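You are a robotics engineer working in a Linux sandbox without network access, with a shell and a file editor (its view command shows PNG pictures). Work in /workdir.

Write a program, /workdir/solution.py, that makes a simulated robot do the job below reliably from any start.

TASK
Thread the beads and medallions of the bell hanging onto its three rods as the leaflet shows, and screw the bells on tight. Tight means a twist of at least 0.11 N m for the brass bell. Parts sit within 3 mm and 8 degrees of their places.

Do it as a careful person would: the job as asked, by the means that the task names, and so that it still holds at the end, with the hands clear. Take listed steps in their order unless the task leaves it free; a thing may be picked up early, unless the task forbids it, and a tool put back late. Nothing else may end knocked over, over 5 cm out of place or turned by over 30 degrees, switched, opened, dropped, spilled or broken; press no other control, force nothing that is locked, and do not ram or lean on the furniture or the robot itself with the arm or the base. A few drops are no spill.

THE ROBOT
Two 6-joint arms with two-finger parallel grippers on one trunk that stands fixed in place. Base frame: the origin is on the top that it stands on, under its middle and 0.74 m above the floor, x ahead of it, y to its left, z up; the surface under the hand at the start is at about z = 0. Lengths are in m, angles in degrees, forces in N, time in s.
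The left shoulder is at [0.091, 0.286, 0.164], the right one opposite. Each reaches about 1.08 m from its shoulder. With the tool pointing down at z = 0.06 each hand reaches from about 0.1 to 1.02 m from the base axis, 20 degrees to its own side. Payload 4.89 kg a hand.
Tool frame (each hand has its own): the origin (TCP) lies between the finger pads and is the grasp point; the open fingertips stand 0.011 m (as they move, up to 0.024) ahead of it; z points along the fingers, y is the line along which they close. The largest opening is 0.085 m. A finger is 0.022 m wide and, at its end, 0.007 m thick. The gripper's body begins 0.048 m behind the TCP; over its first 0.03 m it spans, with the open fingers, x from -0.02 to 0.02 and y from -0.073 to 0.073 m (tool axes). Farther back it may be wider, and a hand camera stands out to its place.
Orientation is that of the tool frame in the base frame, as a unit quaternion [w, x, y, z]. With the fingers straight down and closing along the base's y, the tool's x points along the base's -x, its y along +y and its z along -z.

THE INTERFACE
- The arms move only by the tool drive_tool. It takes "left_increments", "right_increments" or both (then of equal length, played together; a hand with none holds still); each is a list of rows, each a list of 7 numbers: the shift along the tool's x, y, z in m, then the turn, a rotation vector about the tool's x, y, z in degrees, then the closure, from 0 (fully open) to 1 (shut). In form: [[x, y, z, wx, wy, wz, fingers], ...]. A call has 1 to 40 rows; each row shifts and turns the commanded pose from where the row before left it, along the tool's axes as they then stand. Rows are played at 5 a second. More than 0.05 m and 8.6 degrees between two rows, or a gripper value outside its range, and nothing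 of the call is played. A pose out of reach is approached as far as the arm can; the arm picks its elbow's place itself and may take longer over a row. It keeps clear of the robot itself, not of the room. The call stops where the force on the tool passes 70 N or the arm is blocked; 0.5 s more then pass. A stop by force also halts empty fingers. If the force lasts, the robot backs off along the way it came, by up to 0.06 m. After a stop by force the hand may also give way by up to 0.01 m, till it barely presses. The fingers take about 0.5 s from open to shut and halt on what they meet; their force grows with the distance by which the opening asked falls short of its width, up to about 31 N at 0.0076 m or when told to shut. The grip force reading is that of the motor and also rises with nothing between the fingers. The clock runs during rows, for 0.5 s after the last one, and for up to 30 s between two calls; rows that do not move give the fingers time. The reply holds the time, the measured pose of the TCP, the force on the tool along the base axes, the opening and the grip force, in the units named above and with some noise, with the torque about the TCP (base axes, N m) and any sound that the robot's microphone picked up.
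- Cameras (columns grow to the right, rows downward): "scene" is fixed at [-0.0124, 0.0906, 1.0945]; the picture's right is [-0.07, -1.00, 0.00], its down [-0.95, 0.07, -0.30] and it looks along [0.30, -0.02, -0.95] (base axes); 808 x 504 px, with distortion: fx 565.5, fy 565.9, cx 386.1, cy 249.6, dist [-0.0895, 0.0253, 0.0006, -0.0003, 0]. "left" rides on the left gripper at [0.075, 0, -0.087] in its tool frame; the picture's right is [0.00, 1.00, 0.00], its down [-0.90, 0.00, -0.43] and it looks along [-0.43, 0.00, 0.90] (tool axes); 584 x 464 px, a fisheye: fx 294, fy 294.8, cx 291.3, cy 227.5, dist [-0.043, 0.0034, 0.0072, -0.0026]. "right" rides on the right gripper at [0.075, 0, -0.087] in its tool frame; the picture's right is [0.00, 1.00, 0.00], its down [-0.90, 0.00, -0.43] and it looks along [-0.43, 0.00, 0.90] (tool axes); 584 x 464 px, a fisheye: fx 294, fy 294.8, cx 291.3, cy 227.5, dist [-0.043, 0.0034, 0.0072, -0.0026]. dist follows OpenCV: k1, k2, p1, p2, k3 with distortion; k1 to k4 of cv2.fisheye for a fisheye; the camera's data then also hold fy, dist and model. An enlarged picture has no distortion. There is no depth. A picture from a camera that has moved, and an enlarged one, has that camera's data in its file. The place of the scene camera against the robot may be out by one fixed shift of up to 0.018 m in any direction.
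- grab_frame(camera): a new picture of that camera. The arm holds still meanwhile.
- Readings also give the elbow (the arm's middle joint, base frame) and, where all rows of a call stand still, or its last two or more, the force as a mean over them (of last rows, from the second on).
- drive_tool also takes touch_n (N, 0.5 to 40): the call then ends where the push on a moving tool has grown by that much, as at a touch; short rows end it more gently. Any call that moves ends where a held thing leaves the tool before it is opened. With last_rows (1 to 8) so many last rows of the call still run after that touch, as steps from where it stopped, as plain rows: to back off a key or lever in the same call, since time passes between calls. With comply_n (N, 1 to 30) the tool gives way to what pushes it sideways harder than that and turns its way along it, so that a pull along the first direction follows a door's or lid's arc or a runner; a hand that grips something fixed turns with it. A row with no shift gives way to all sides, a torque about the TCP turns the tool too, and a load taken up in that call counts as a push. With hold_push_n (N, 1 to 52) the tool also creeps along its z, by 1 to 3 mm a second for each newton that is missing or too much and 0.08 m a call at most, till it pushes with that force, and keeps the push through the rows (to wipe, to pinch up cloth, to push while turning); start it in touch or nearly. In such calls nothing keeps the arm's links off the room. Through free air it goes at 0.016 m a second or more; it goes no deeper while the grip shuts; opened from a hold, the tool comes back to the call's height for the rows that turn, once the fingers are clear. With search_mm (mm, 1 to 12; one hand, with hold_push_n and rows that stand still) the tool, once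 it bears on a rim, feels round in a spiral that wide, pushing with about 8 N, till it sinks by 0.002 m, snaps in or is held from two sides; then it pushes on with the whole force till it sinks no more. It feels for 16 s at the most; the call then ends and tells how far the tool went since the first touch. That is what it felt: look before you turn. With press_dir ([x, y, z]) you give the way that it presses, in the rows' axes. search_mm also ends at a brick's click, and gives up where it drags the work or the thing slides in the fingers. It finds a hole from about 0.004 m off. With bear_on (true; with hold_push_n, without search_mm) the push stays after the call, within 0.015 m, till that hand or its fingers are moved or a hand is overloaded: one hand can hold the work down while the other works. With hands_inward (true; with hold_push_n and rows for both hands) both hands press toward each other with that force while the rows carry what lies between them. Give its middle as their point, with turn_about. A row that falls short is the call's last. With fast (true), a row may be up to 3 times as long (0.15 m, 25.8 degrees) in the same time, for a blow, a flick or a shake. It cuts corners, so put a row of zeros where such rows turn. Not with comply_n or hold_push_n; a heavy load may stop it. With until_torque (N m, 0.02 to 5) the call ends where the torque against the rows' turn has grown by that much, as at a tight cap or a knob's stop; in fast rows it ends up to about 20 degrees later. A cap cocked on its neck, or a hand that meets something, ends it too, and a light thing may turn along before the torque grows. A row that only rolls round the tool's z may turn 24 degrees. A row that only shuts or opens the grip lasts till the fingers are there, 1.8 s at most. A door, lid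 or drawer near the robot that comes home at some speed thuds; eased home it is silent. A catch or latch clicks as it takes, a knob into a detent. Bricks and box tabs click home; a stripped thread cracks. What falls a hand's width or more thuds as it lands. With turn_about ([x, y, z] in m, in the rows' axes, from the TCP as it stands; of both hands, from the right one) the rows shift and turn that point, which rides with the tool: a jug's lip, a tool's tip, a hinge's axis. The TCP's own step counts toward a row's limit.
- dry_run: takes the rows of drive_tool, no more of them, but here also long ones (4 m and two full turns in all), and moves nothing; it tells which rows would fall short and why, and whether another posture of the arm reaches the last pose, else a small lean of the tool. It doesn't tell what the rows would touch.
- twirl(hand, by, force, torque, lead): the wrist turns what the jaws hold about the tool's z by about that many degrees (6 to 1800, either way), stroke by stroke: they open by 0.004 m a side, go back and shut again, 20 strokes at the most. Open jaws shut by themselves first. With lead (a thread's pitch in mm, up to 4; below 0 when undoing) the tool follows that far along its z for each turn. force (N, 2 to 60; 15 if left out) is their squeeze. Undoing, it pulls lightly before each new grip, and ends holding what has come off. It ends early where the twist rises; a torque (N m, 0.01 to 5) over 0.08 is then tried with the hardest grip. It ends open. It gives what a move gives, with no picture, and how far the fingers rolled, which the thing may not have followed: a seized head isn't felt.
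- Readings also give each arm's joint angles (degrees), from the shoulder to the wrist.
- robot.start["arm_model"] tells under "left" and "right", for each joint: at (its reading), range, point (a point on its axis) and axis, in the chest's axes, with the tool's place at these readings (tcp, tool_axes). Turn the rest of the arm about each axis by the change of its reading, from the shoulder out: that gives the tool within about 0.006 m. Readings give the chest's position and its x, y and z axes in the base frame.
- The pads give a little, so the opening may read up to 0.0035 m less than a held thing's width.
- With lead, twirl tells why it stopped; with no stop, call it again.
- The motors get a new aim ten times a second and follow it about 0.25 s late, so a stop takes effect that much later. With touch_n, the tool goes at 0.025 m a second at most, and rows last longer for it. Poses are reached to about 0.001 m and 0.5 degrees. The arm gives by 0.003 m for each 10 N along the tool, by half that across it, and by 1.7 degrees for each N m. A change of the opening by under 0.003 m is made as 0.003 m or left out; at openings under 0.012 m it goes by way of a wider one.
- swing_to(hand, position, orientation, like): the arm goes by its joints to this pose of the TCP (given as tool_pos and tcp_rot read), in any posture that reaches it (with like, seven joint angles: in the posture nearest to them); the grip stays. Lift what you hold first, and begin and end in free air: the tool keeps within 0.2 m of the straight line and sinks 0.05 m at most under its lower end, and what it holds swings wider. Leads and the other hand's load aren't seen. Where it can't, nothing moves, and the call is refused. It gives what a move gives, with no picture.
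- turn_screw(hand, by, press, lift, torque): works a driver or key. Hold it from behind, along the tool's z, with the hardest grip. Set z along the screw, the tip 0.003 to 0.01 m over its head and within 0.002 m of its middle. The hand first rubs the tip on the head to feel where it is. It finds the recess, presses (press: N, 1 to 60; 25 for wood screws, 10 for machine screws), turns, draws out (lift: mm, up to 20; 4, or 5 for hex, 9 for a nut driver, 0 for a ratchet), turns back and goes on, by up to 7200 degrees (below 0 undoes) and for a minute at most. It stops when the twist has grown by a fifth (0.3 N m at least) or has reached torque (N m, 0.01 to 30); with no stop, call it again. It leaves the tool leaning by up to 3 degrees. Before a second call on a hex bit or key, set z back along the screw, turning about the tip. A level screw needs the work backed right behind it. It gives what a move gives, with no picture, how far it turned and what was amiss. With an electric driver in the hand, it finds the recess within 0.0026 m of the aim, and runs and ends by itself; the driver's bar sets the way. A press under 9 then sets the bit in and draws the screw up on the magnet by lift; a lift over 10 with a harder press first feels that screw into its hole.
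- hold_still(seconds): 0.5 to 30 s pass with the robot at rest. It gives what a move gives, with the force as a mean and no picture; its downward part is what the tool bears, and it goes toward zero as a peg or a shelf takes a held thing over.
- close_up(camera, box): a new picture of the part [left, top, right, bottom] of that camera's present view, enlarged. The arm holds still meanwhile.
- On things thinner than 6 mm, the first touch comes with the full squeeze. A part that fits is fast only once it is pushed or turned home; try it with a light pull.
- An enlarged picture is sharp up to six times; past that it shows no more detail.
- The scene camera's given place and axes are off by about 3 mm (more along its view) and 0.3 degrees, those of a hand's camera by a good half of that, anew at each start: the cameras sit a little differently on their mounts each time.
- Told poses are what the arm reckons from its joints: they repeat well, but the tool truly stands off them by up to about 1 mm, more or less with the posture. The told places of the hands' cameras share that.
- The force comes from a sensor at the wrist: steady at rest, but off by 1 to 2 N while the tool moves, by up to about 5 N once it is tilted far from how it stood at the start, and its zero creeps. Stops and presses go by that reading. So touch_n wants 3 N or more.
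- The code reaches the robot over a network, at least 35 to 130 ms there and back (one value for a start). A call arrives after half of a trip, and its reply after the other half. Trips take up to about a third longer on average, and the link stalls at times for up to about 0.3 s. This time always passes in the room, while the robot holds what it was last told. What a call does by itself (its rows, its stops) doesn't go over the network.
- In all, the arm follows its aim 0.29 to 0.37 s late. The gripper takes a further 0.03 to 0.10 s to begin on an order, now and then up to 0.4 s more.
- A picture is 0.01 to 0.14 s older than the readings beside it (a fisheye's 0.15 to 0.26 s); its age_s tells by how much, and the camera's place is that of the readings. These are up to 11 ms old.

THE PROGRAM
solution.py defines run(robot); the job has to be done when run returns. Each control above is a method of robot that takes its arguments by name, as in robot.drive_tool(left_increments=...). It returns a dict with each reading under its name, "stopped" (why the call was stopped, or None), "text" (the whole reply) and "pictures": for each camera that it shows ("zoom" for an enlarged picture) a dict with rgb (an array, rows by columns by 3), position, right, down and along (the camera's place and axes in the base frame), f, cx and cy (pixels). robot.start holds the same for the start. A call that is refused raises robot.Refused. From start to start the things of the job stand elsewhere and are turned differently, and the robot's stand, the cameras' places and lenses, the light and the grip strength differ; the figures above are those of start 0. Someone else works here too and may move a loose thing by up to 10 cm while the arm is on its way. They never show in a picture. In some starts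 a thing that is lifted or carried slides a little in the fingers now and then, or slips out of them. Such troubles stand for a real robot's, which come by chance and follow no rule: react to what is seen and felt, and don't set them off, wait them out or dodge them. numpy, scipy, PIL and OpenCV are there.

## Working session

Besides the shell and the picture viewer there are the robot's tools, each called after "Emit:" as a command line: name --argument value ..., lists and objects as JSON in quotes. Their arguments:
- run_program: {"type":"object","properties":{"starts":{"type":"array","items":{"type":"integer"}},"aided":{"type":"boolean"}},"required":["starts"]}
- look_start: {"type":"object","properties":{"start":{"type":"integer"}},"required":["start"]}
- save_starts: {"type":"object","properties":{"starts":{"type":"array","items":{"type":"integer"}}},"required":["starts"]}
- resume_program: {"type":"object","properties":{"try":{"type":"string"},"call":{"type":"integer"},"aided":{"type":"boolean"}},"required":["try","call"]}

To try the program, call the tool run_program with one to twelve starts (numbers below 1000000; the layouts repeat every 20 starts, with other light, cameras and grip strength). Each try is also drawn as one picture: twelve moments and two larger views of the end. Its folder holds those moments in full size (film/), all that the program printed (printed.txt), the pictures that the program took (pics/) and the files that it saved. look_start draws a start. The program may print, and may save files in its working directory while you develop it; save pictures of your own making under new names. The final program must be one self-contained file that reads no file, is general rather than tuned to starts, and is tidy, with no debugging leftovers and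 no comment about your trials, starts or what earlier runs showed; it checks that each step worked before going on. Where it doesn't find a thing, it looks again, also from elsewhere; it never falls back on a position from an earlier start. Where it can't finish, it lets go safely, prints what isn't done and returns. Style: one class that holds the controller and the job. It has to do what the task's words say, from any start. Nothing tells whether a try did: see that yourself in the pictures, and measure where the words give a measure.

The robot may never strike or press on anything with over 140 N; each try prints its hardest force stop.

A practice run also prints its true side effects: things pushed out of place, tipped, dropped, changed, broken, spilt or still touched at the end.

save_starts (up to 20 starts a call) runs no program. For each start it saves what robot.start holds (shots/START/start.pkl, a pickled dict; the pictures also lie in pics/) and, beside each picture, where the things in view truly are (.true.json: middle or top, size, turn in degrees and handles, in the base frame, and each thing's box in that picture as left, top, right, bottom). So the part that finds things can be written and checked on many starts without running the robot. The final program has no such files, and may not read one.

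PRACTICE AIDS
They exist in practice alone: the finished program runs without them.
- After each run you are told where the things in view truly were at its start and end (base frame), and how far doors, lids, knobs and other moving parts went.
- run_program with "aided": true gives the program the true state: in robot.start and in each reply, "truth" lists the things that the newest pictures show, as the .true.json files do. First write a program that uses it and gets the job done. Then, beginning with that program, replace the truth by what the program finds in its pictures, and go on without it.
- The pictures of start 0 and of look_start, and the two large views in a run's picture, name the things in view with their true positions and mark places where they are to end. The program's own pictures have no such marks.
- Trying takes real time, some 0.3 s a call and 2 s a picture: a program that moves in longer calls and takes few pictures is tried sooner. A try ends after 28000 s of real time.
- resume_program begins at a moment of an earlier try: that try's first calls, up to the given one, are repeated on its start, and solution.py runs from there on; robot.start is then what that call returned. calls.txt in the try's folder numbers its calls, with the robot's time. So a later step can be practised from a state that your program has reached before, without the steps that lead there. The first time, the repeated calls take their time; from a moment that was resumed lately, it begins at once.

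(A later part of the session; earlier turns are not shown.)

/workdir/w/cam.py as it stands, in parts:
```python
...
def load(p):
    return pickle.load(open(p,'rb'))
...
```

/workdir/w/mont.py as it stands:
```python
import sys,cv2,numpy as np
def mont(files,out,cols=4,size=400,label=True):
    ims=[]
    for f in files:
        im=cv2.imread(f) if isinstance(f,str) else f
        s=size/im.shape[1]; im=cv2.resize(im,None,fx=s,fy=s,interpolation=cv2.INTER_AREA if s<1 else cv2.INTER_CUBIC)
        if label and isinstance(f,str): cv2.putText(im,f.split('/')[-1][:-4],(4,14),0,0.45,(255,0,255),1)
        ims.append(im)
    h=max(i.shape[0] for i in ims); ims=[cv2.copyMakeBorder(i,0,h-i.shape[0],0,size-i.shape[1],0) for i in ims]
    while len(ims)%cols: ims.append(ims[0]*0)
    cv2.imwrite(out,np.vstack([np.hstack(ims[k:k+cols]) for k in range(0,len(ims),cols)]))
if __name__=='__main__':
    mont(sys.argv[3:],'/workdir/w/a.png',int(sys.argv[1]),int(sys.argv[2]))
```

View /workdir/w/a.png

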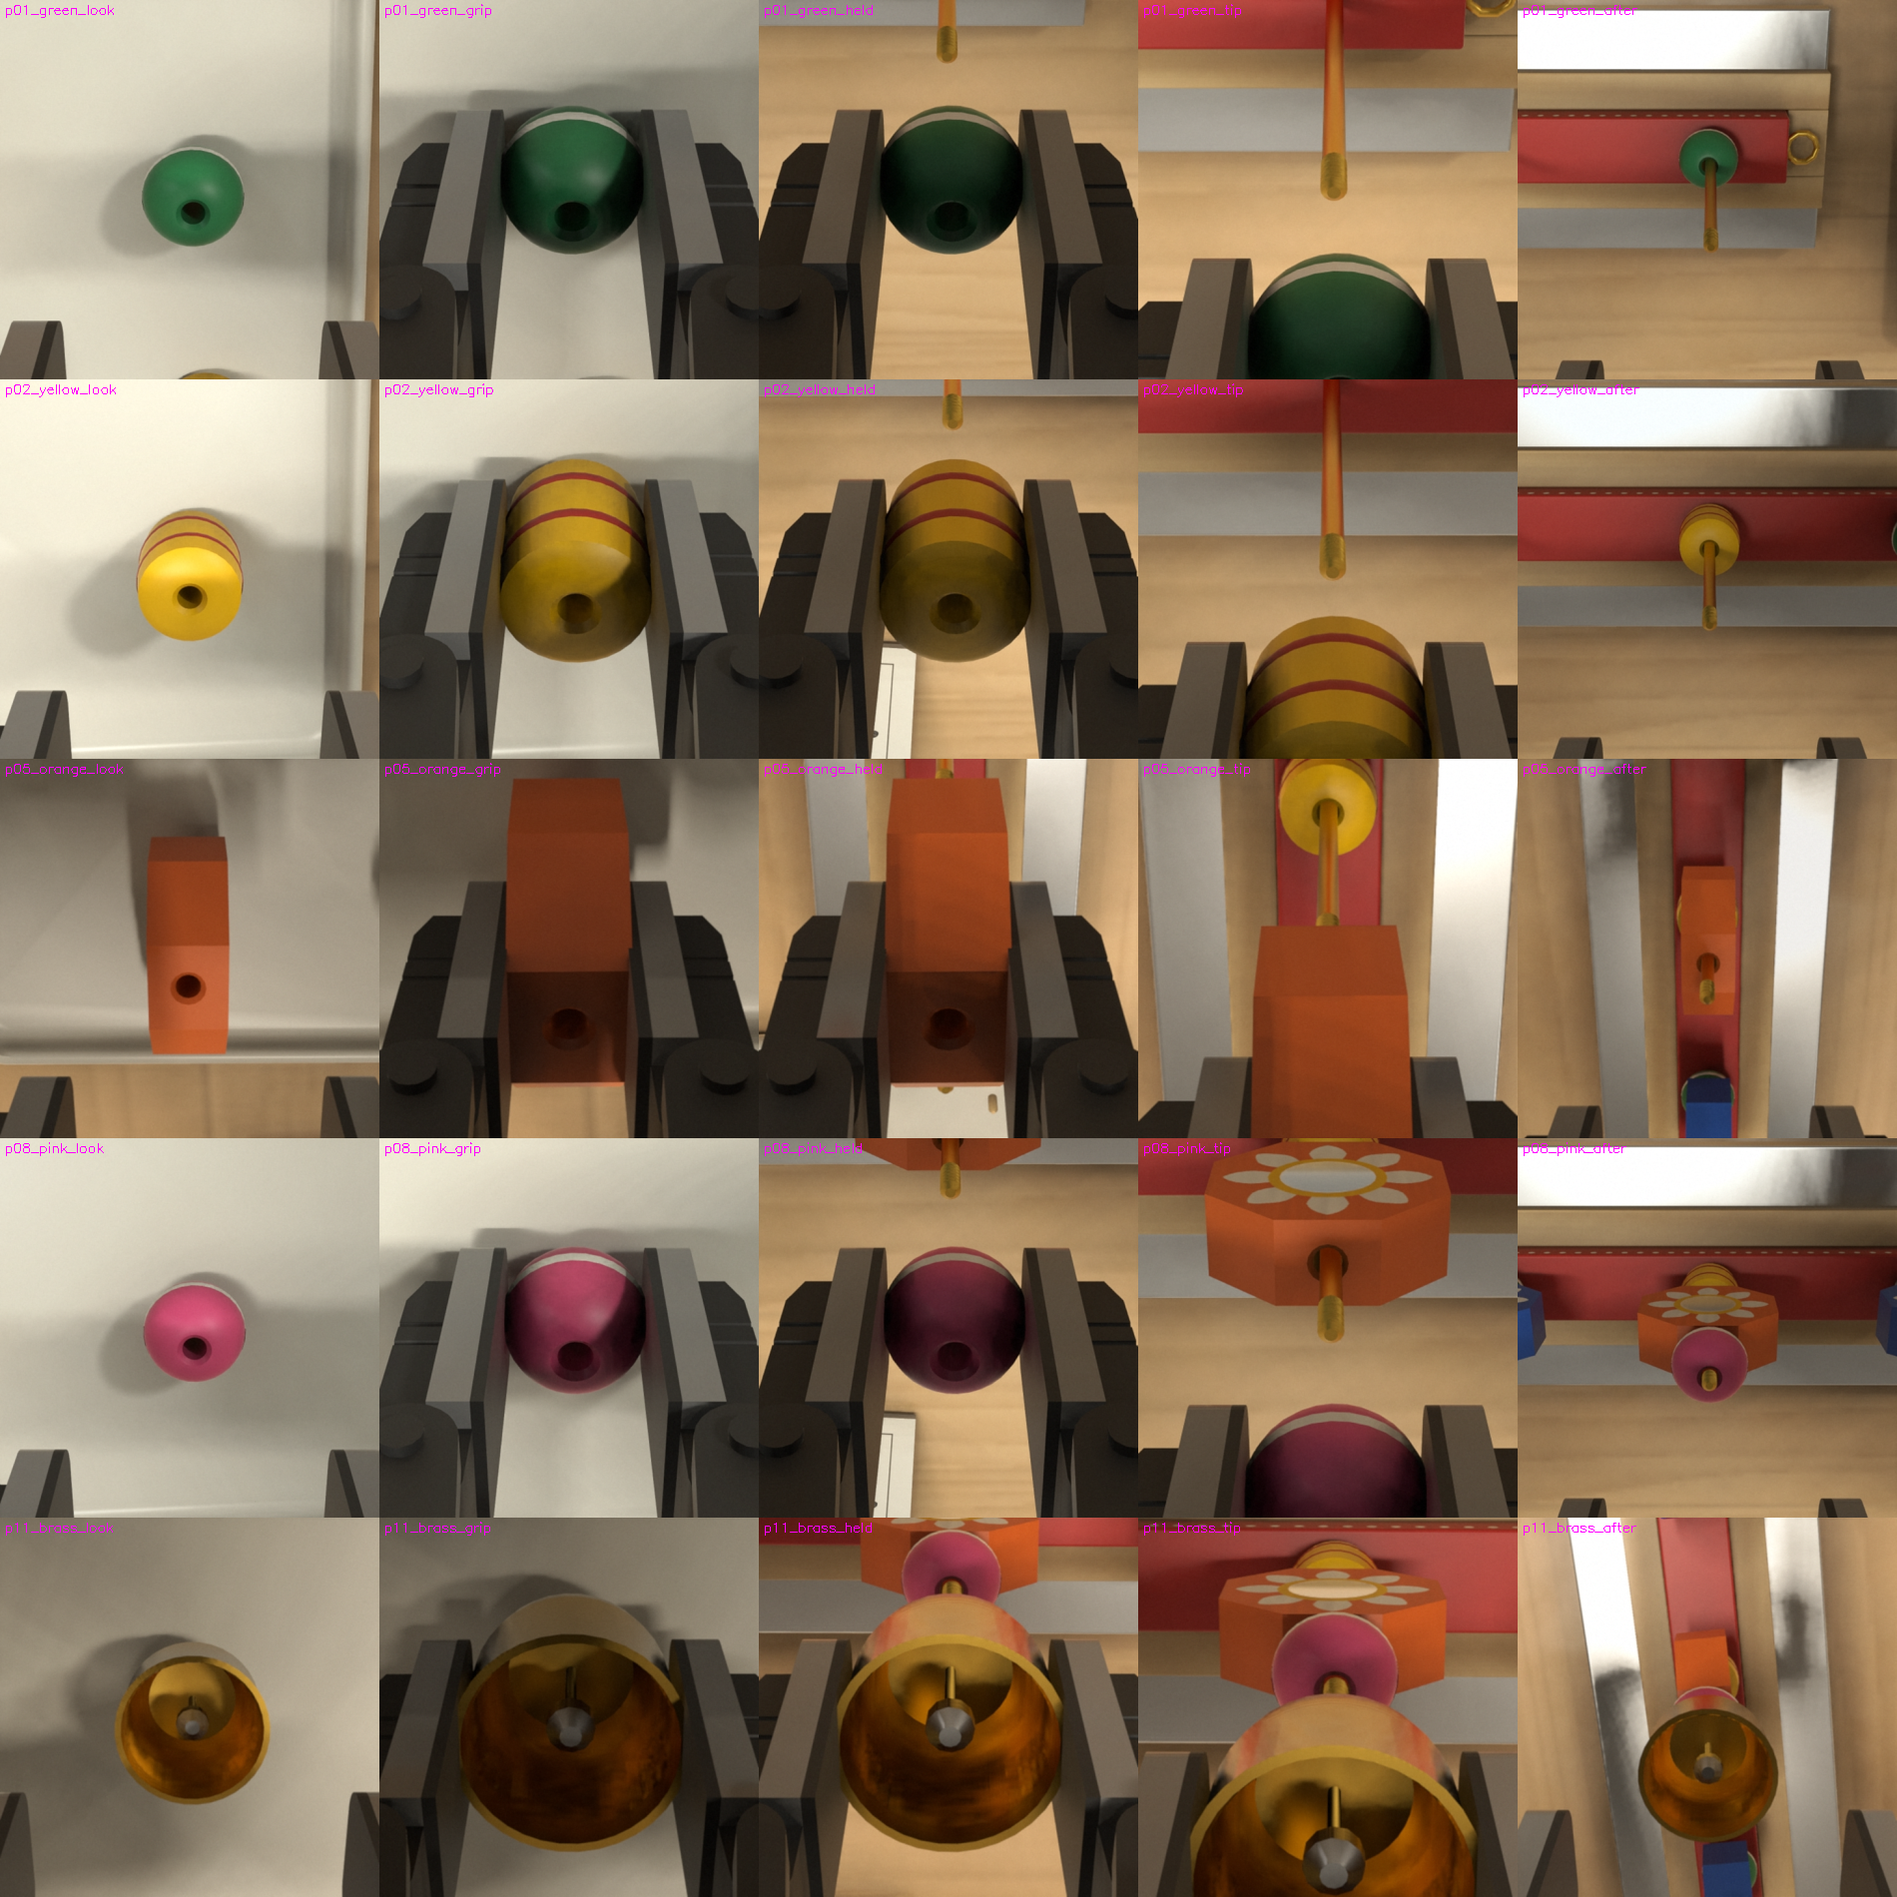

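View /workdir/w/b.png

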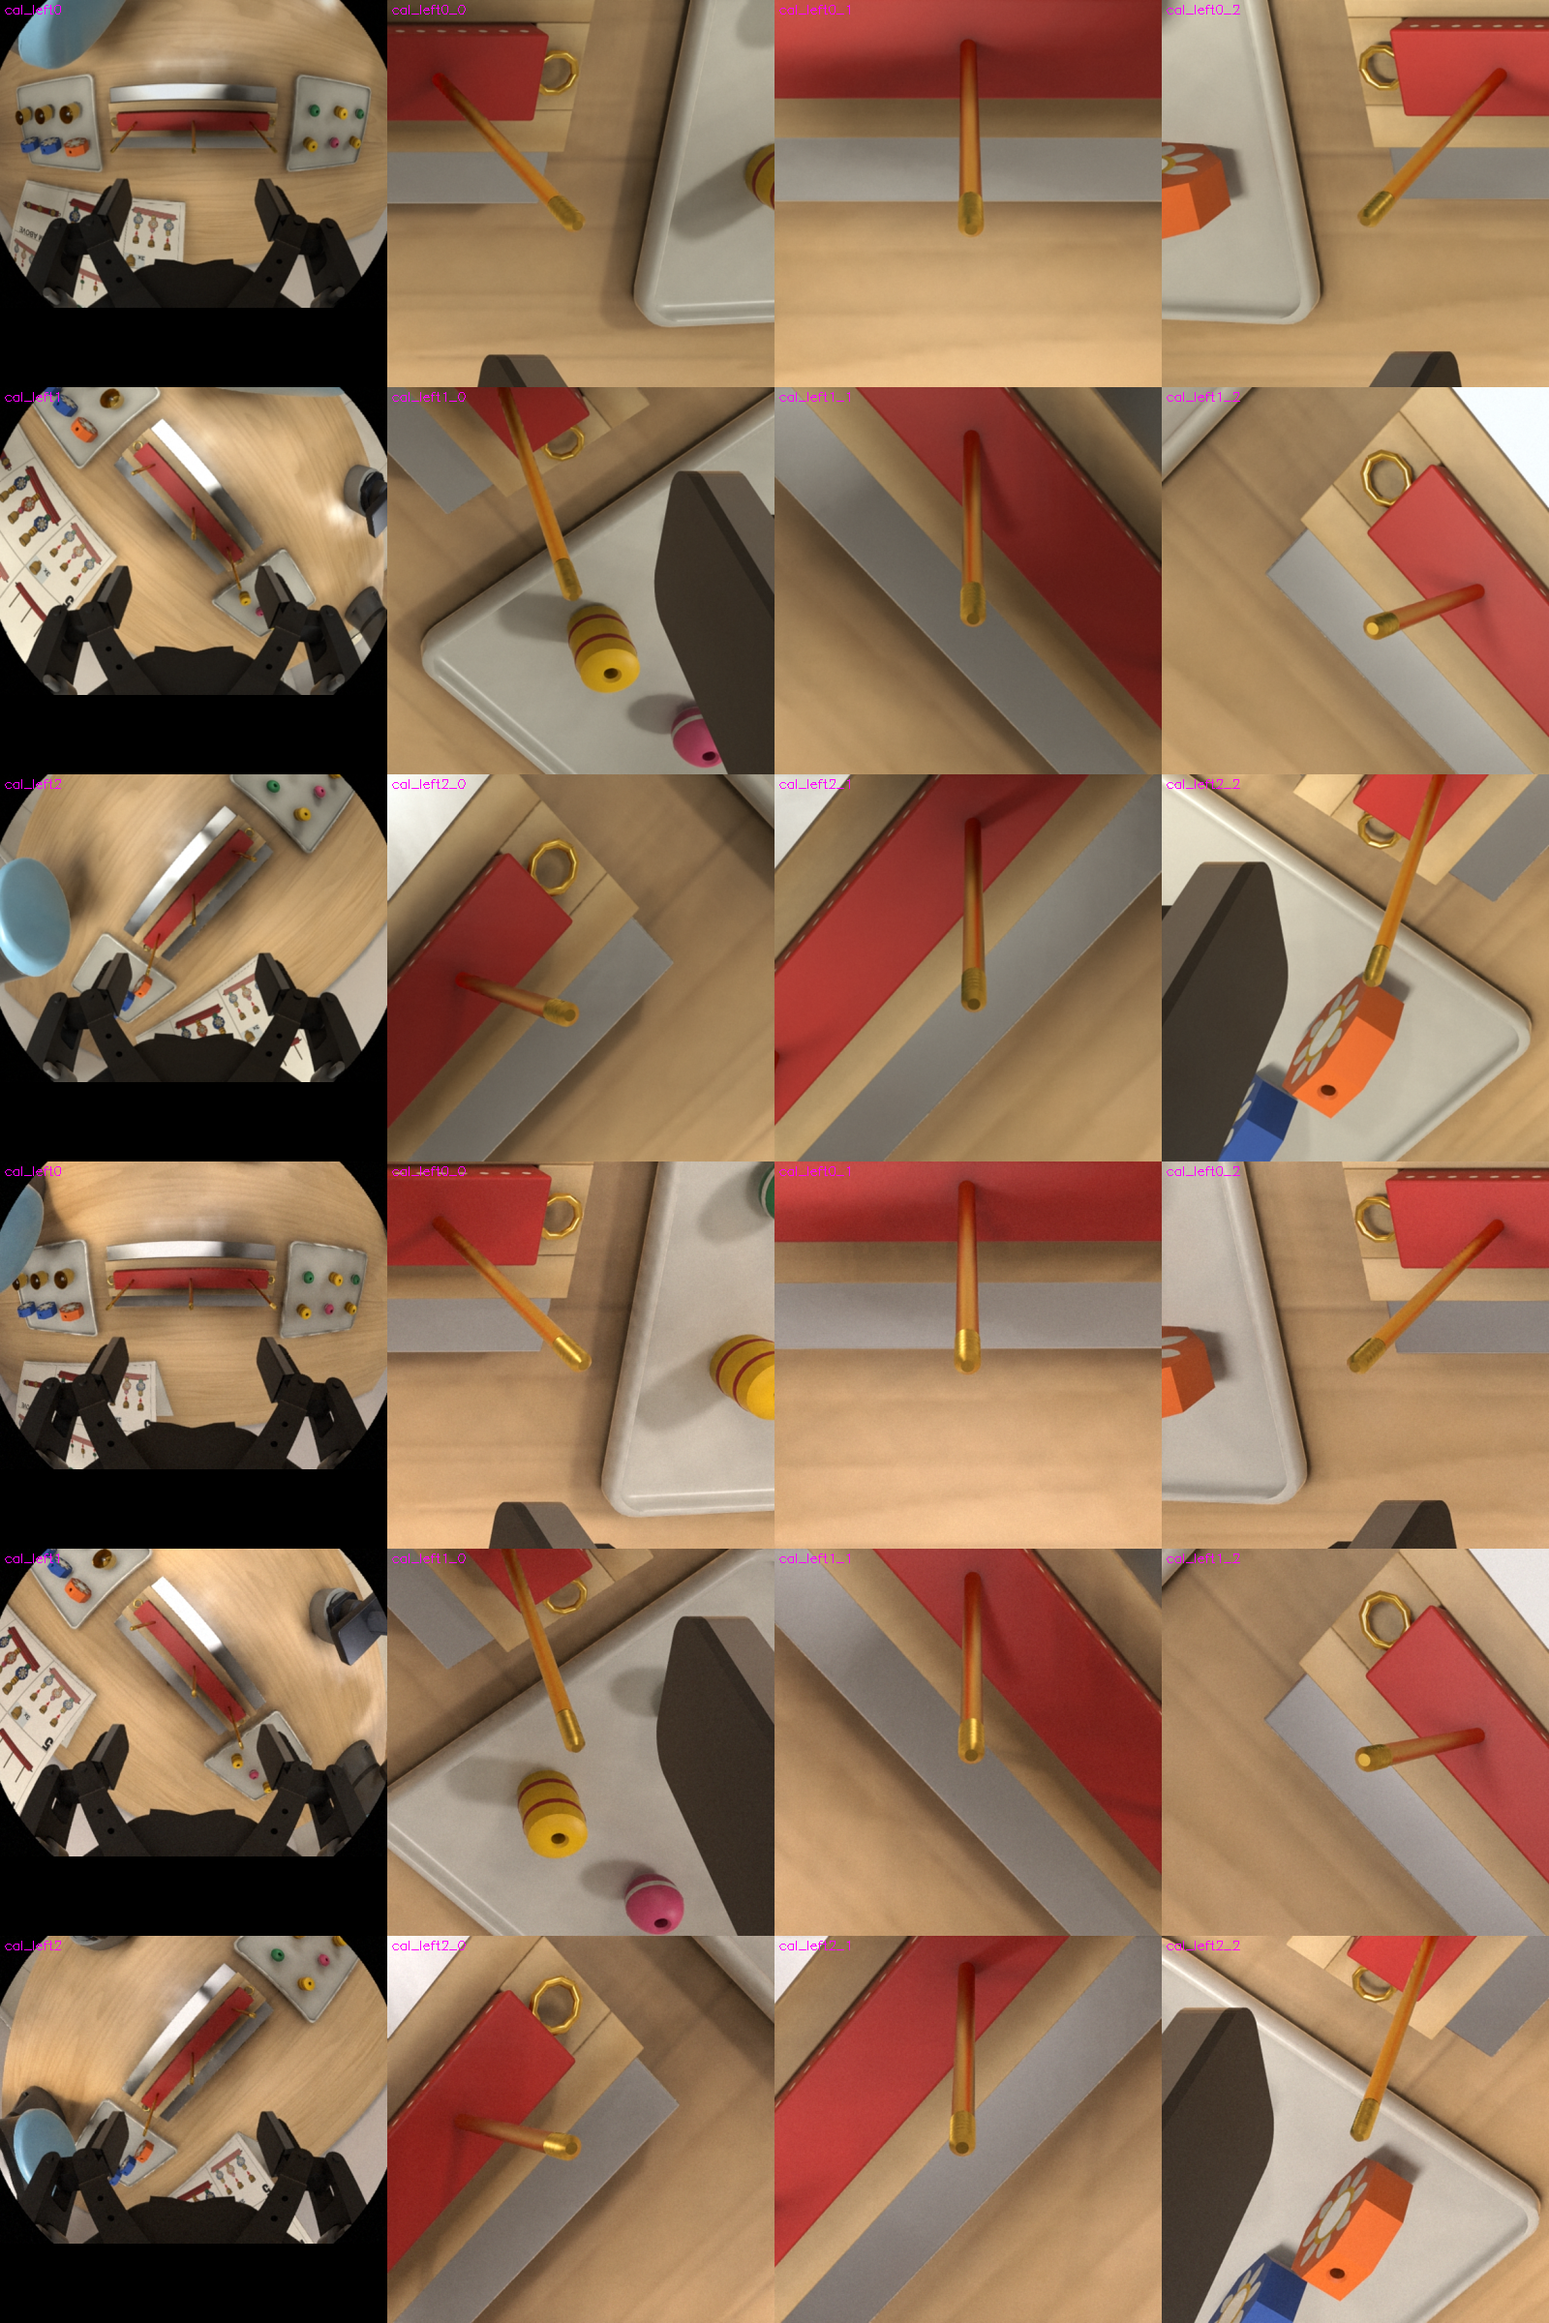

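```bash
cd /workdir && python3 - <<'E'
import sys; sys.path.insert(0,'w')
from mont import mont
fs=['runs/010_start2/p01_green_held.png','runs/010_start2/p02_yellow_held.png','runs/010_start2/p04_blue_held.png','runs/010_start2/p10_brass_held.png','runs/010_start2/p12_brass_held.png','runs/010_start2/p11_brass_look.png','runs/010_start5/p11_brass_look.png','runs/010_start5/p12_brass_held.png','runs/010_start7/p12_brass_look.png']
mont(fs,'w/a.png',3,620)
E
python3 - <<'E'
import json,pickle
t=json.load(open('/workdir/shots/0/pics/000_scene.true.json')) if False else None
import glob
print(glob.glob('/workdir/shots/0/*')+glob.glob('/workdir/shots/0/*/*'))
p,r=pickle.load(open('/workdir/runs/010_start2/survey_r.pkl','rb'))
for t in r['truth']: print(t)
print({k:v for k,v in p.items() if k!='rgb'})
p,r=pickle.load(open('/workdir/runs/010_start2/p04_blue_held.pkl','rb'))
print({k:v for k,v in p.items() if k!='rgb'}); print({k:v for k,v in r.items() if k not in('truth','text')})
E
```

```text
['/workdir/shots/0/start.pkl', '/workdir/shots/0/pics', '/workdir/shots/0/pics/000_scene.png', '/workdir/shots/0/pics/000_left.json', '/workdir/shots/0/pics/000_left.png', '/workdir/shots/0/pics/000_scene.json', '/workdir/shots/0/pics/000_scene.true.json', '/workdir/shots/0/pics/000_right.true.json', '/workdir/shots/0/pics/000_right.png', '/workdir/shots/0/pics/000_left.true.json', '/workdir/shots/0/pics/000_right.json']
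{'name': 'green round bead', 'centre': [0.235, 0.249, 0.015], 'size': [0.023, 0.021, 0.02], 'yaw': -87.0, 'tilt': 0, 'foot_top_z': [0.005, 0.025]}
{'name': 'blue mirror medallion', 'centre': [0.294, -0.356, 0.027], 'size': [0.044, 0.016, 0.044], 'yaw': -93.0, 'tilt': 0, 'foot_top_z': [0.005, 0.049]}
{'name': 'yellow barrel bead', 'centre': [0.296, 0.252, 0.018], 'size': [0.023, 0.021, 0.026], 'yaw': -87.0, 'tilt': 0, 'foot_top_z': [0.005, 0.031]}
{'name': 'yellow barrel bead', 'centre': [0.238, 0.183, 0.018], 'size': [0.023, 0.021, 0.026], 'yaw': -87.0, 'tilt': 0, 'foot_top_z': [0.005, 0.031]}
{'name': 'orange mirror medallion', 'centre': [0.297, -0.29, 0.027], 'size': [0.044, 0.016, 0.044], 'yaw': -93.0, 'tilt': 0, 'foot_top_z': [0.005, 0.049]}
{'name': 'pink round bead', 'centre': [0.3, 0.186, 0.015], 'size': [0.023, 0.021, 0.02], 'yaw': -87.0, 'tilt': 0, 'foot_top_z': [0.005, 0.025]}
{'name': 'green round bead', 'centre': [0.241, 0.117, 0.015], 'size': [0.023, 0.021, 0.02], 'yaw': -87.0, 'tilt': 0, 'foot_top_z': [0.005, 0.025]}
{'name': 'blue mirror medallion', 'centre': [0.291, -0.422, 0.027], 'size': [0.044, 0.016, 0.044], 'yaw': -93.0, 'tilt': 0, 'foot_top_z': [0.005, 0.049]}
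{'name': 'yellow barrel bead', 'centre': [0.303, 0.12, 0.018], 'size': [0.023, 0.021, 0.026], 'yaw': -87.0, 'tilt': 0, 'foot_top_z': [0.005, 0.031]}
{'name': 'brass bell', 'centre': [0.235, -0.287, 0.024], 'size': [0.031, 0.03, 0.036], 'yaw': -93.0, 'tilt': 0, 'foot_top_z': [0.006, 0.042]}
{'name': 'brass bell', 'centre': [0.232, -0.353, 0.024], 'size': [0.031, 0.03, 0.036], 'yaw': -93.0, 'tilt': 0, 'foot_top_z': [0.006, 0.042]}
{'name': 'brass bell', 'centre': [0.229, -0.419, 0.024], 'size': [0.031, 0.03, 0.036], 'yaw': -93.0, 'tilt': 0, 'foot_top_z': [0.006, 0.042]}
{'name': 'bell hanging leaflet', 'centre': [0.535, -0.346, 0.133], 'size': [0.42, 0.193, 0.265], 'yaw': -83.0, 'tilt': 0, 'foot_top_z': [0.0, 0.265]}
{'name': 'bell tray', 'centre': [0.263, -0.355, 0.007], 'size': [0.21, 0.18, 0.014], 'yaw': -93.0, 'tilt': 0, 'foot_top_z': [0.0, 0.014]}
{'name': 'hanger bar', 'centre': [0.245, -0.08, 0.076], 'size': [0.251, 0.026, 0.118], 'yaw': -90.0, 'tilt': 0, 'foot_top_z': [0.017, 0.135]}
{'name': 'bead bar holder', 'centre': [0.245, -0.08, 0.014], 'size': [0.253, 0.1, 0.027], 'yaw': -90.0, 'tilt': 0, 'foot_top_z': [0.0, 0.027]}
{'position': array([ 0.2755, -0.3308,  0.3366]), 'right': array([ 1.e-04,  1.e+00, -1.e-04]), 'down': array([ 0.9025, -0.    ,  0.4308]), 'along': array([ 4.308e-01, -2.000e-04, -9.025e-01]), 'f': 294.0, 'cx': 291.3, 'cy': 227.5, 'fy': 294.8, 'dist': array([-0.043 ,  0.0034,  0.0072, -0.0026]), 'model': 'fisheye', 'age_s': 0.196}
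{'position': array([ 0.2462, -0.0752,  0.2981]), 'right': array([-1.    , -0.0039,  0.0027]), 'down': array([-0.0024,  0.9041,  0.4274]), 'along': array([-0.0041,  0.4273, -0.9041]), 'f': 1340.1, 'cx': 293.4, 'cy': 74.1, 'age_s': 0.18}
{'stopped': None, '4.56 times; it has an f, cx and cy of its own': ''}
```

View /workdir/w/a.png

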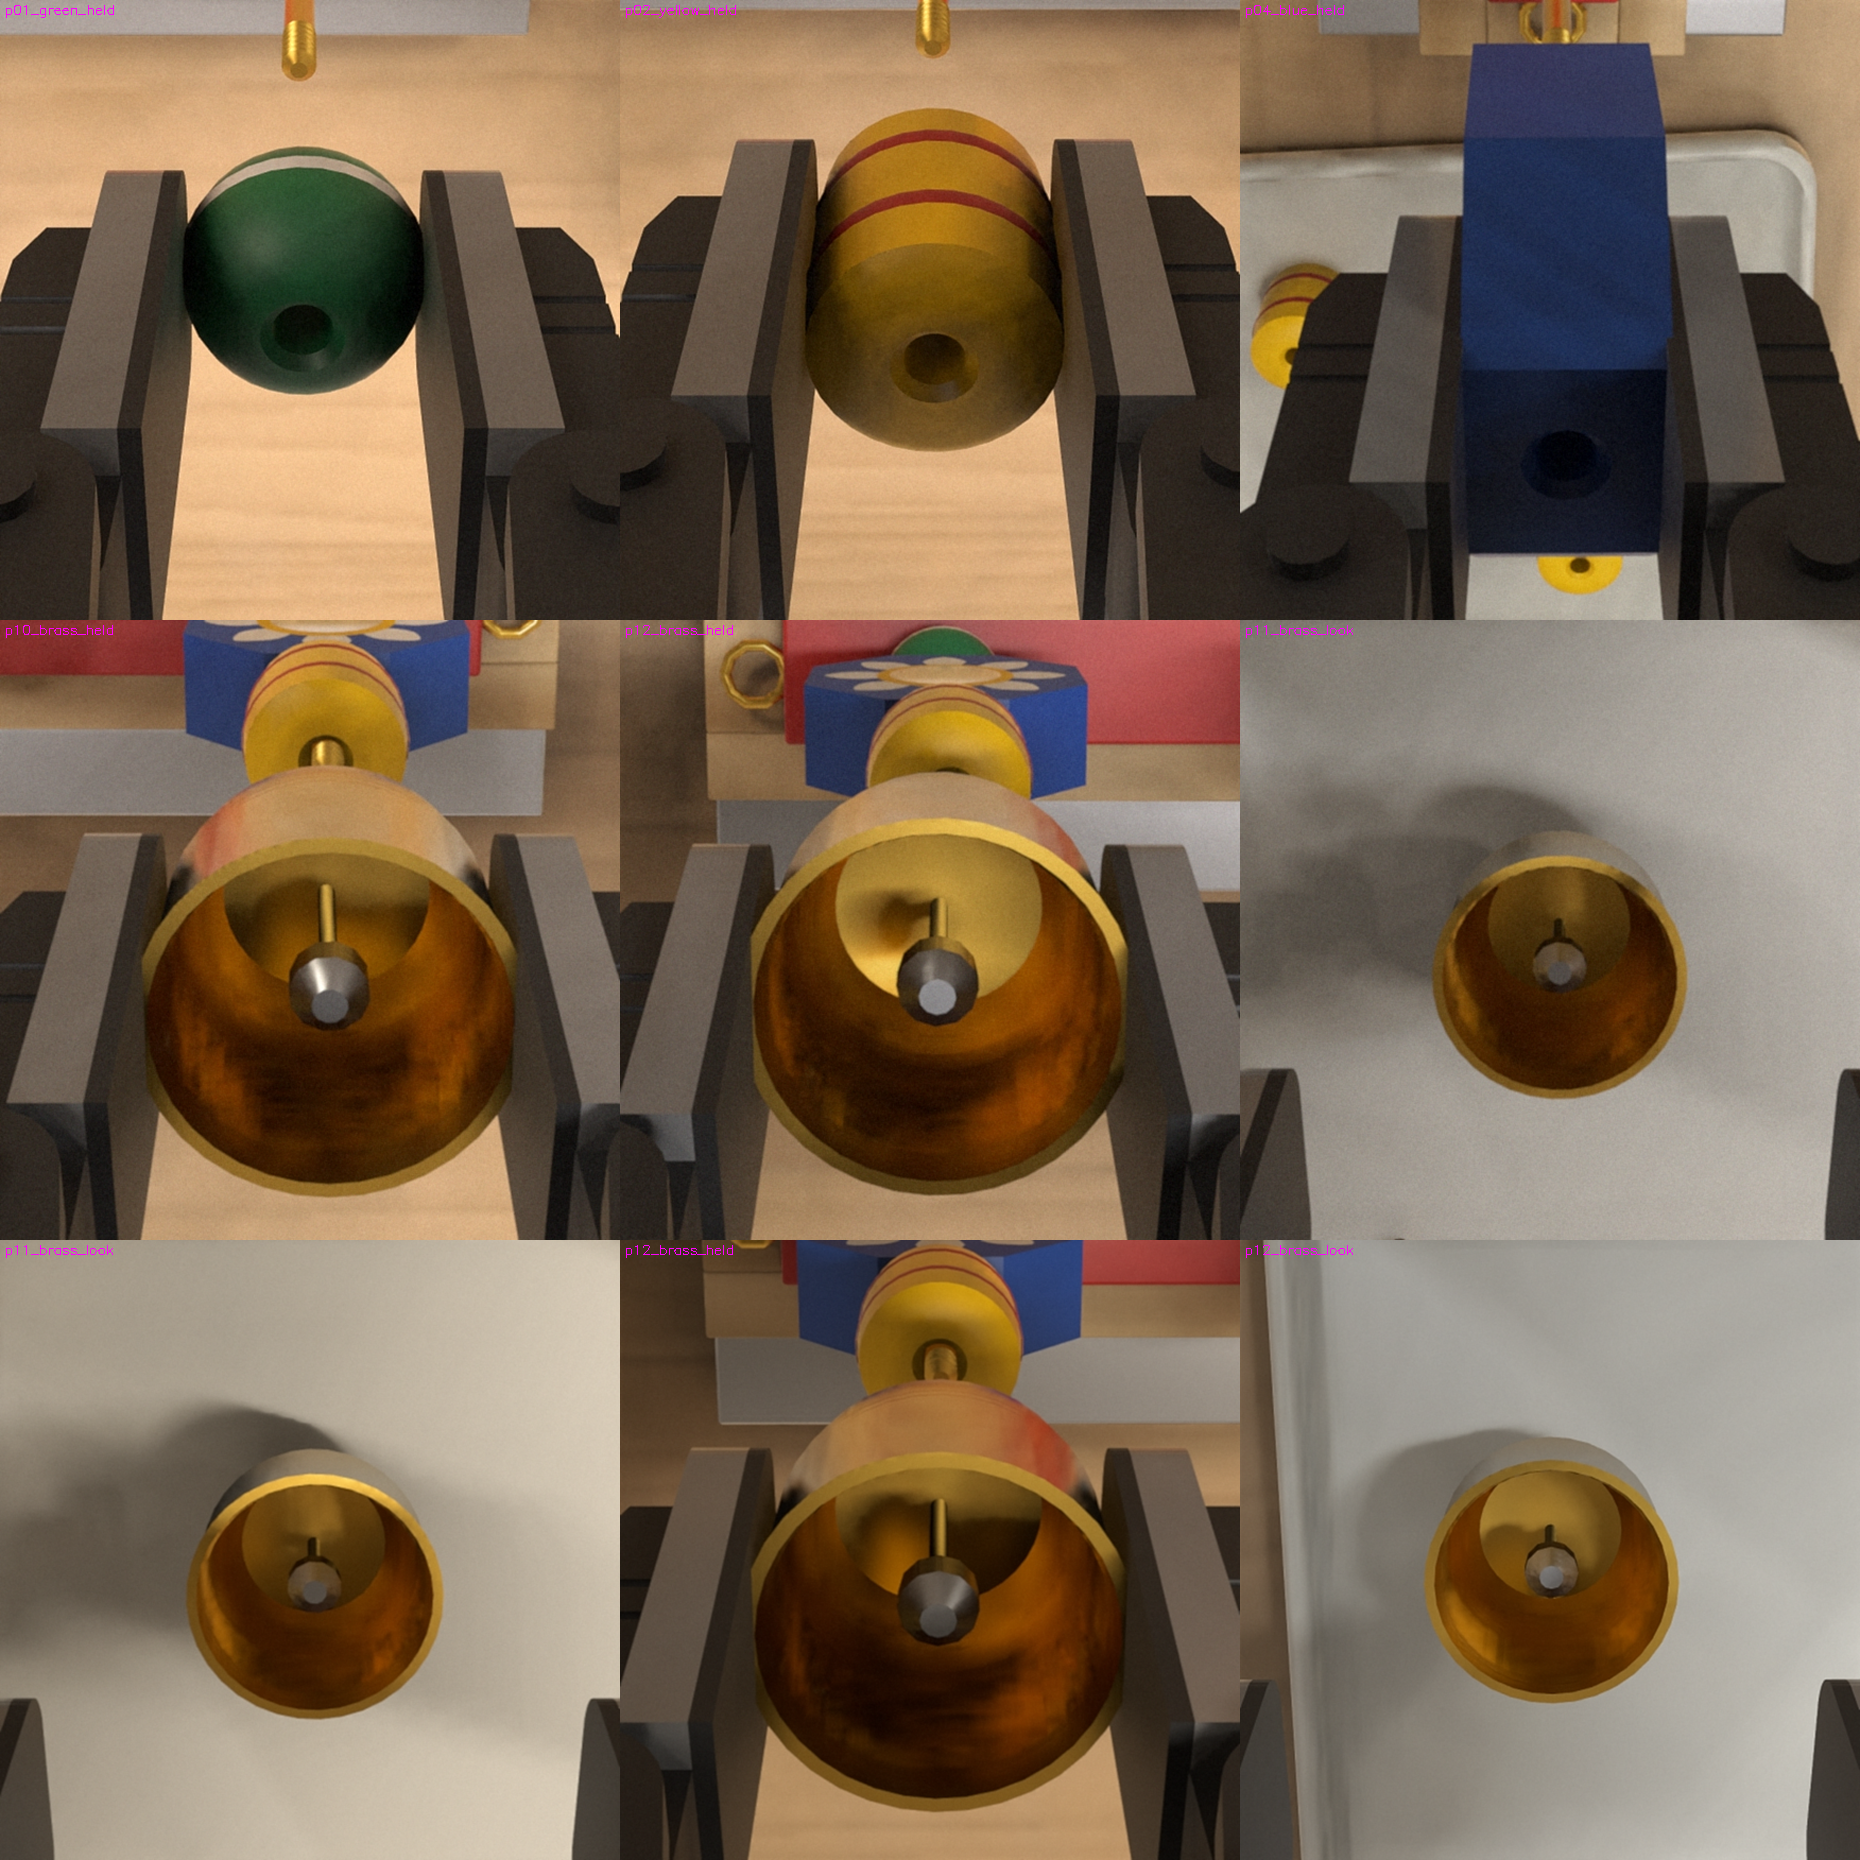

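```bash
cd /workdir && cat > w/vis.py <<'E'
import cv2
import numpy as np
from scipy.optimize import least_squares
from scipy.spatial.transform import Rotation

UP = np.array([0.0, 0.0, 1.0])
MM = 1e-3

def turn(vector):
    return Rotation.from_rotvec(vector, degrees=True).as_matrix()

def project(view, points):
    c = (points - view['eye']) @ view['axes'].T
    n = c[..., :2] / np.maximum(c[..., 2:], 1e-3)
    if view['dist'] is not None:
        r = np.linalg.norm(n, axis=-1, keepdims=True) + 1e-12
        a = np.arctan(r)
        n = n * a * np.polyval([*view['dist'][::-1], 1], a * a) / r
    return n * view['f'] + view['c']

def back_project(view, pixels, z):
    n = (np.atleast_2d(pixels) - view['c']) / view['f']
    if view['dist'] is not None:
        n = cv2.fisheye.undistortPoints(n[:, None], np.eye(3), view['dist'])[:, 0]
    rays = np.c_[n, np.ones(len(n))] @ view['axes']
    return view['eye'] + rays * ((z - view['eye'][2]) / np.minimum(rays[:, 2], -1e-3))[:, None]

def make_view(pic, mount=np.zeros(6)):
    axes = np.array([pic['right'], pic['down'], pic['along']], float)
    return dict(rgb=pic['rgb'], eye=np.array(pic['position']) + mount[:3] * MM @ axes, axes=turn(mount[3:]) @ axes,
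                f=np.array([pic['f'], pic.get('fy', pic['f'])]), c=np.array([pic['cx'], pic['cy']]),
                dist=np.array(pic['dist'], float) if pic.get('model') == 'fisheye' else None, edges={})

AZ = np.linspace(0, 2 * np.pi, 41)
OUT = np.c_[np.cos(AZ), np.sin(AZ), 0 * AZ]

def ring(r, z):
    return (OUT * r + UP * z) * MM

def body(profile):
    return np.vstack([ring(r, z)[:-1] for r, z in profile])

def ring_lines(r, z, slope, eye):
    """segments of a ring on a surface whose normal rises by slope degrees, where it faces the eye"""
    p = ring(r, z)
    normal = OUT * np.cos(np.radians(slope)) + UP * np.sin(np.radians(slope))
    sight = eye - p
    seen = ((sight * normal).sum(1) / np.linalg.norm(sight, axis=1))[:-1] > 0.12
    return np.stack([p[:-1], p[1:]], 1)[seen]

def silhouette(points, eye):
    z = points.mean(0) - eye
    z /= np.linalg.norm(z)
    x = np.cross(z, np.eye(3)[np.argmin(abs(z))])
    d = points - eye
    flat = np.c_[d @ x, d @ np.cross(z, x)] / (d @ z)[:, None]
    hull = points[cv2.convexHull(np.float32(flat * 1e3), returnPoints=False)[:, 0]]
    return np.stack([hull, np.roll(hull, -1, 0)], 1)

def edge_field(view, blur):
    if blur not in view['edges']:
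        image = view['rgb'].astype(np.float32)
        level = cv2.GaussianBlur(image, (0, 0), 2 * blur + 6) + 25
        image = cv2.GaussianBlur(image, (0, 0), blur)
        gx, gy = (cv2.Sobel(image, cv2.CV_32F, *d, scale=blur * 2.5 / 8) / level for d in ((1, 0), (0, 1)))
        view['edges'][blur] = np.dstack([(gx * gx - gy * gy).mean(2), (2 * gx * gy).mean(2)])
    return view['edges'][blur]

def samples(view, lines, p, R, count=240):
    ends = project(view, lines @ R.T + p)
    along = ends[:, 1] - ends[:, 0]
    length = np.linalg.norm(along, axis=1) + 1e-9
    total = np.cumsum(length)
    at = (np.arange(count) + 0.5) / count * total[-1]
    i = np.searchsorted(total, at)
    t = ((total[i] - at) / length[i])[:, None]
    angle = 2 * np.arctan2(along[i, 1], along[i, 0])
    return lines[i, 0] * t + lines[i, 1] * (1 - t), -np.c_[np.cos(angle), np.sin(angle)]

SOFT=0.06
def support(view, blur, pixels, normals):
    g = cv2.remap(edge_field(view, blur), np.float32(pixels), None, cv2.INTER_LINEAR)
    e = np.sqrt(np.maximum((g * normals).sum(-1), 0))
    return e / (e + SOFT)

def fit(view, outline, p, R, freedom, blurs=(5, 2.5, 1.2), tries=1500):
    """freedom: rows of (shift in mm, turn in degrees) in base axes, each the spread of one way to move."""
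    rng = np.random.default_rng(0)
    freedom = np.array(freedom, float)
    def moved(x):
        d = x @ freedom
        return p + d[:3] * MM, turn(d[3:]) @ R
    k = len(freedom)
    x, spread = np.zeros(k), np.eye(k)
    for blur in blurs:
        q, Q = moved(x)
        points, normals = samples(view, outline((view['eye'] - q) @ Q), q, Q)
        def pixels(x):
            q, Q = moved(x)
            return project(view, points @ Q.T + q)
        base = pixels(x)
        slope = np.array([(pixels(x + 0.01 * e) - base).ravel() * 100 for e in np.eye(k)])
        if blur != blurs[0]:
            across = slope @ slope.T / len(points)
            spread = np.linalg.cholesky(np.linalg.inv(across / (1.5 * blur) ** 2 + np.eye(k) * 2)).T
        best = np.zeros(k)
        for n in (tries if blur == blurs[0] else 400, 300, 200, 200, 200, 200):
            d = best + rng.standard_normal((n, k)) @ spread
            d[0] = best
            score = support(view, blur, base + (d @ slope).reshape(n, -1, 2), normals).mean(1)
            score -= 0.004 * ((x + d) ** 2).sum(1)
            order = np.argsort(-score)[:n // 10]
            best = d[order[0]]
            elite = d[order] - best
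            spread = np.linalg.cholesky(elite.T @ elite / len(elite) + 1e-8 * np.eye(k)).T * 0.8
        x = x + best
    q, Q = moved(x)
    points, normals = samples(view, outline((view['eye'] - q) @ Q), q, Q)
    return q, Q, float(support(view, blurs[-1], project(view, points @ Q.T + q)[None], normals).mean())

def draw(view, lines, p, R, im=None, col=(255,0,255)):
    im = view['rgb'][:, :, ::-1].copy() if im is None else im
    pts,_ = samples(view, lines, p, R, 200)
    for u in project(view, pts @ R.T + p):
        cv2.circle(im, tuple(np.int32(u*16)), 12, col, -1, cv2.LINE_AA, 4)
    return im
E
cat > w/t_rod.py <<'E'
import sys,pickle,time; sys.path.insert(0,'w')
from vis import *; from mont import mont
np.set_printoptions(precision=2,suppress=True,linewidth=200)
def rod(bare,c=1.5,rt=1.0,th=11):
    pts=body([(rt,0),(2,-c),(2,-bare)])
    def f(eye):
        s=silhouette(pts,eye); s=s[s[:,:,2].max(1)>(-bare+0.1)*MM]
        L=[s,ring_lines(rt,0,90,eye)]
        if bare>th: L.append(ring_lines(2,-th,0,eye))
        return np.vstack(L)
    return f
if __name__=='__main__':
  ims=[]
  for s in (1,2,4,5,7,9,10,11):
    bar=[t for t in pickle.load(open(f'runs/010_start{s}/survey_l.pkl','rb'))[1]['truth'] if t['name']=='hanger bar'][0]['centre']
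    for i,j in ((0,0),(0,1),(1,1),(1,2),(2,2),(2,0)):
        pic,rep=pickle.load(open(f'runs/010_start{s}/cal_left{i}_{j}.pkl','rb'))
        v=make_view(pic); P=np.array([bar[0],bar[1]+0.08*(1-j),0.135])
        t=time.time(); q,Q,sc=fit(v,rod(20),P,np.eye(3),np.diag([2,2,0,0,0,0])[:2])
        print(s,i,j,(q-P)*1e3,round(sc,2),round(time.time()-t,2))
        u=np.int32(project(v,q)); 
        big=dict(v,rgb=cv2.resize(v['rgb'],None,fx=3,fy=3,interpolation=cv2.INTER_CUBIC),f=v['f']*3,c=v['c']*3+1)
        im=draw(big,rod(20)(v['eye']-q),q,Q); u=u*3
        ims.append(im[u[1]-220:u[1]+80,u[0]-150:u[0]+150])
  mont(ims,'w/a.png',6,300)
E
python3 w/t_rod.py
```

```text
1 0 0 [ 1.37 -1.04  0.  ] 0.62 0.15
1 0 1 [1.35 0.16 0.  ] 0.67 0.14
1 1 1 [0.78 0.71 0.  ] 0.63 0.14
1 1 2 [0.74 1.75 0.  ] 0.78 0.14
1 2 2 [0.98 0.55 0.  ] 0.69 0.14
1 2 0 [ 1.46 -1.71  0.  ] 0.68 0.14
2 0 0 [-2.19 -0.38  0.  ] 0.62 0.14
2 0 1 [-2.09 -0.73  0.  ] 0.7 0.14
2 1 1 [-1.08 -1.92  0.  ] 0.67 0.15
2 1 2 [-1.09 -2.36  0.  ] 0.78 0.16
2 2 2 [-1.74  1.53  0.  ] 0.73 0.14
2 2 0 [-1.58  1.79  0.  ] 0.72 0.14
4 0 0 [-2.53  0.28  0.  ] 0.62 0.14
4 0 1 [-2.52  0.15  0.  ] 0.68 0.14
4 1 1 [-1.28 -1.31  0.  ] 0.67 0.14
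4 1 2 [-1.5  -1.68  0.  ] 0.78 0.14
4 2 2 [-2.44  2.26  0.  ] 0.75 0.14
4 2 0 [-2.05  2.29  0.  ] 0.71 0.15
5 0 0 [ 2.74 -0.45  0.  ] 0.63 0.14
5 0 1 [ 2.93 -0.51  0.  ] 0.72 0.14
5 1 1 [2.84 1.81 0.  ] 0.69 0.14
5 1 2 [2.66 1.27 0.  ] 0.81 0.14
5 2 2 [ 0.53 -2.38  0.  ] 0.72 0.14
5 2 0 [ 0.65 -2.01  0.  ] 0.74 0.14
7 0 0 [-1.39 -1.32  0.  ] 0.65 0.14
7 0 1 [-0.84 -1.31  0.  ] 0.68 0.15
7 1 1 [ 0.23 -0.69  0.  ] 0.71 0.14
7 1 2 [ 0.22 -1.78  0.  ] 0.79 0.14
7 2 2 [-1.63 -1.84  0.  ] 0.75 0.14
7 2 0 [-1.61  0.51  0.  ] 0.73 0.14
9 0 0 [-1.29  0.01  0.  ] 0.64 0.15
9 0 1 [-0.9  0.9  0. ] 0.69 0.14
9 1 1 [-0.92 -0.42  0.  ] 0.67 0.14
9 1 2 [-0.44  0.15  0.  ] 0.78 0.14
9 2 2 [-0.77  2.72  0.  ] 0.74 0.14
9 2 0 [-0.97  1.39  0.  ] 0.7 0.14
10 0 0 [-0.17 -1.73  0.  ] 0.61 0.14
10 0 1 [ 0.31 -0.36  0.  ] 0.7 0.14
10 1 1 [ 0.4  -0.25  0.  ] 0.67 0.14
10 1 2 [0.39 0.37 0.  ] 0.76 0.14
10 2 2 [-0.08  0.77  0.  ] 0.69 0.13
10 2 0 [ 0.1  -0.51  0.  ] 0.72 0.13
11 0 0 [-0.64  0.52  0.  ] 0.65 0.13
11 0 1 [-0.19 -0.02  0.  ] 0.71 0.13
11 1 1 [ 0.32 -0.41  0.  ] 0.68 0.13
11 1 2 [ 0.08 -1.6   0.  ] 0.81 0.13
11 2 2 [-0.65  0.1   0.  ] 0.73 0.13
11 2 0 [-0.19  1.83  0.  ] 0.73 0.13
```

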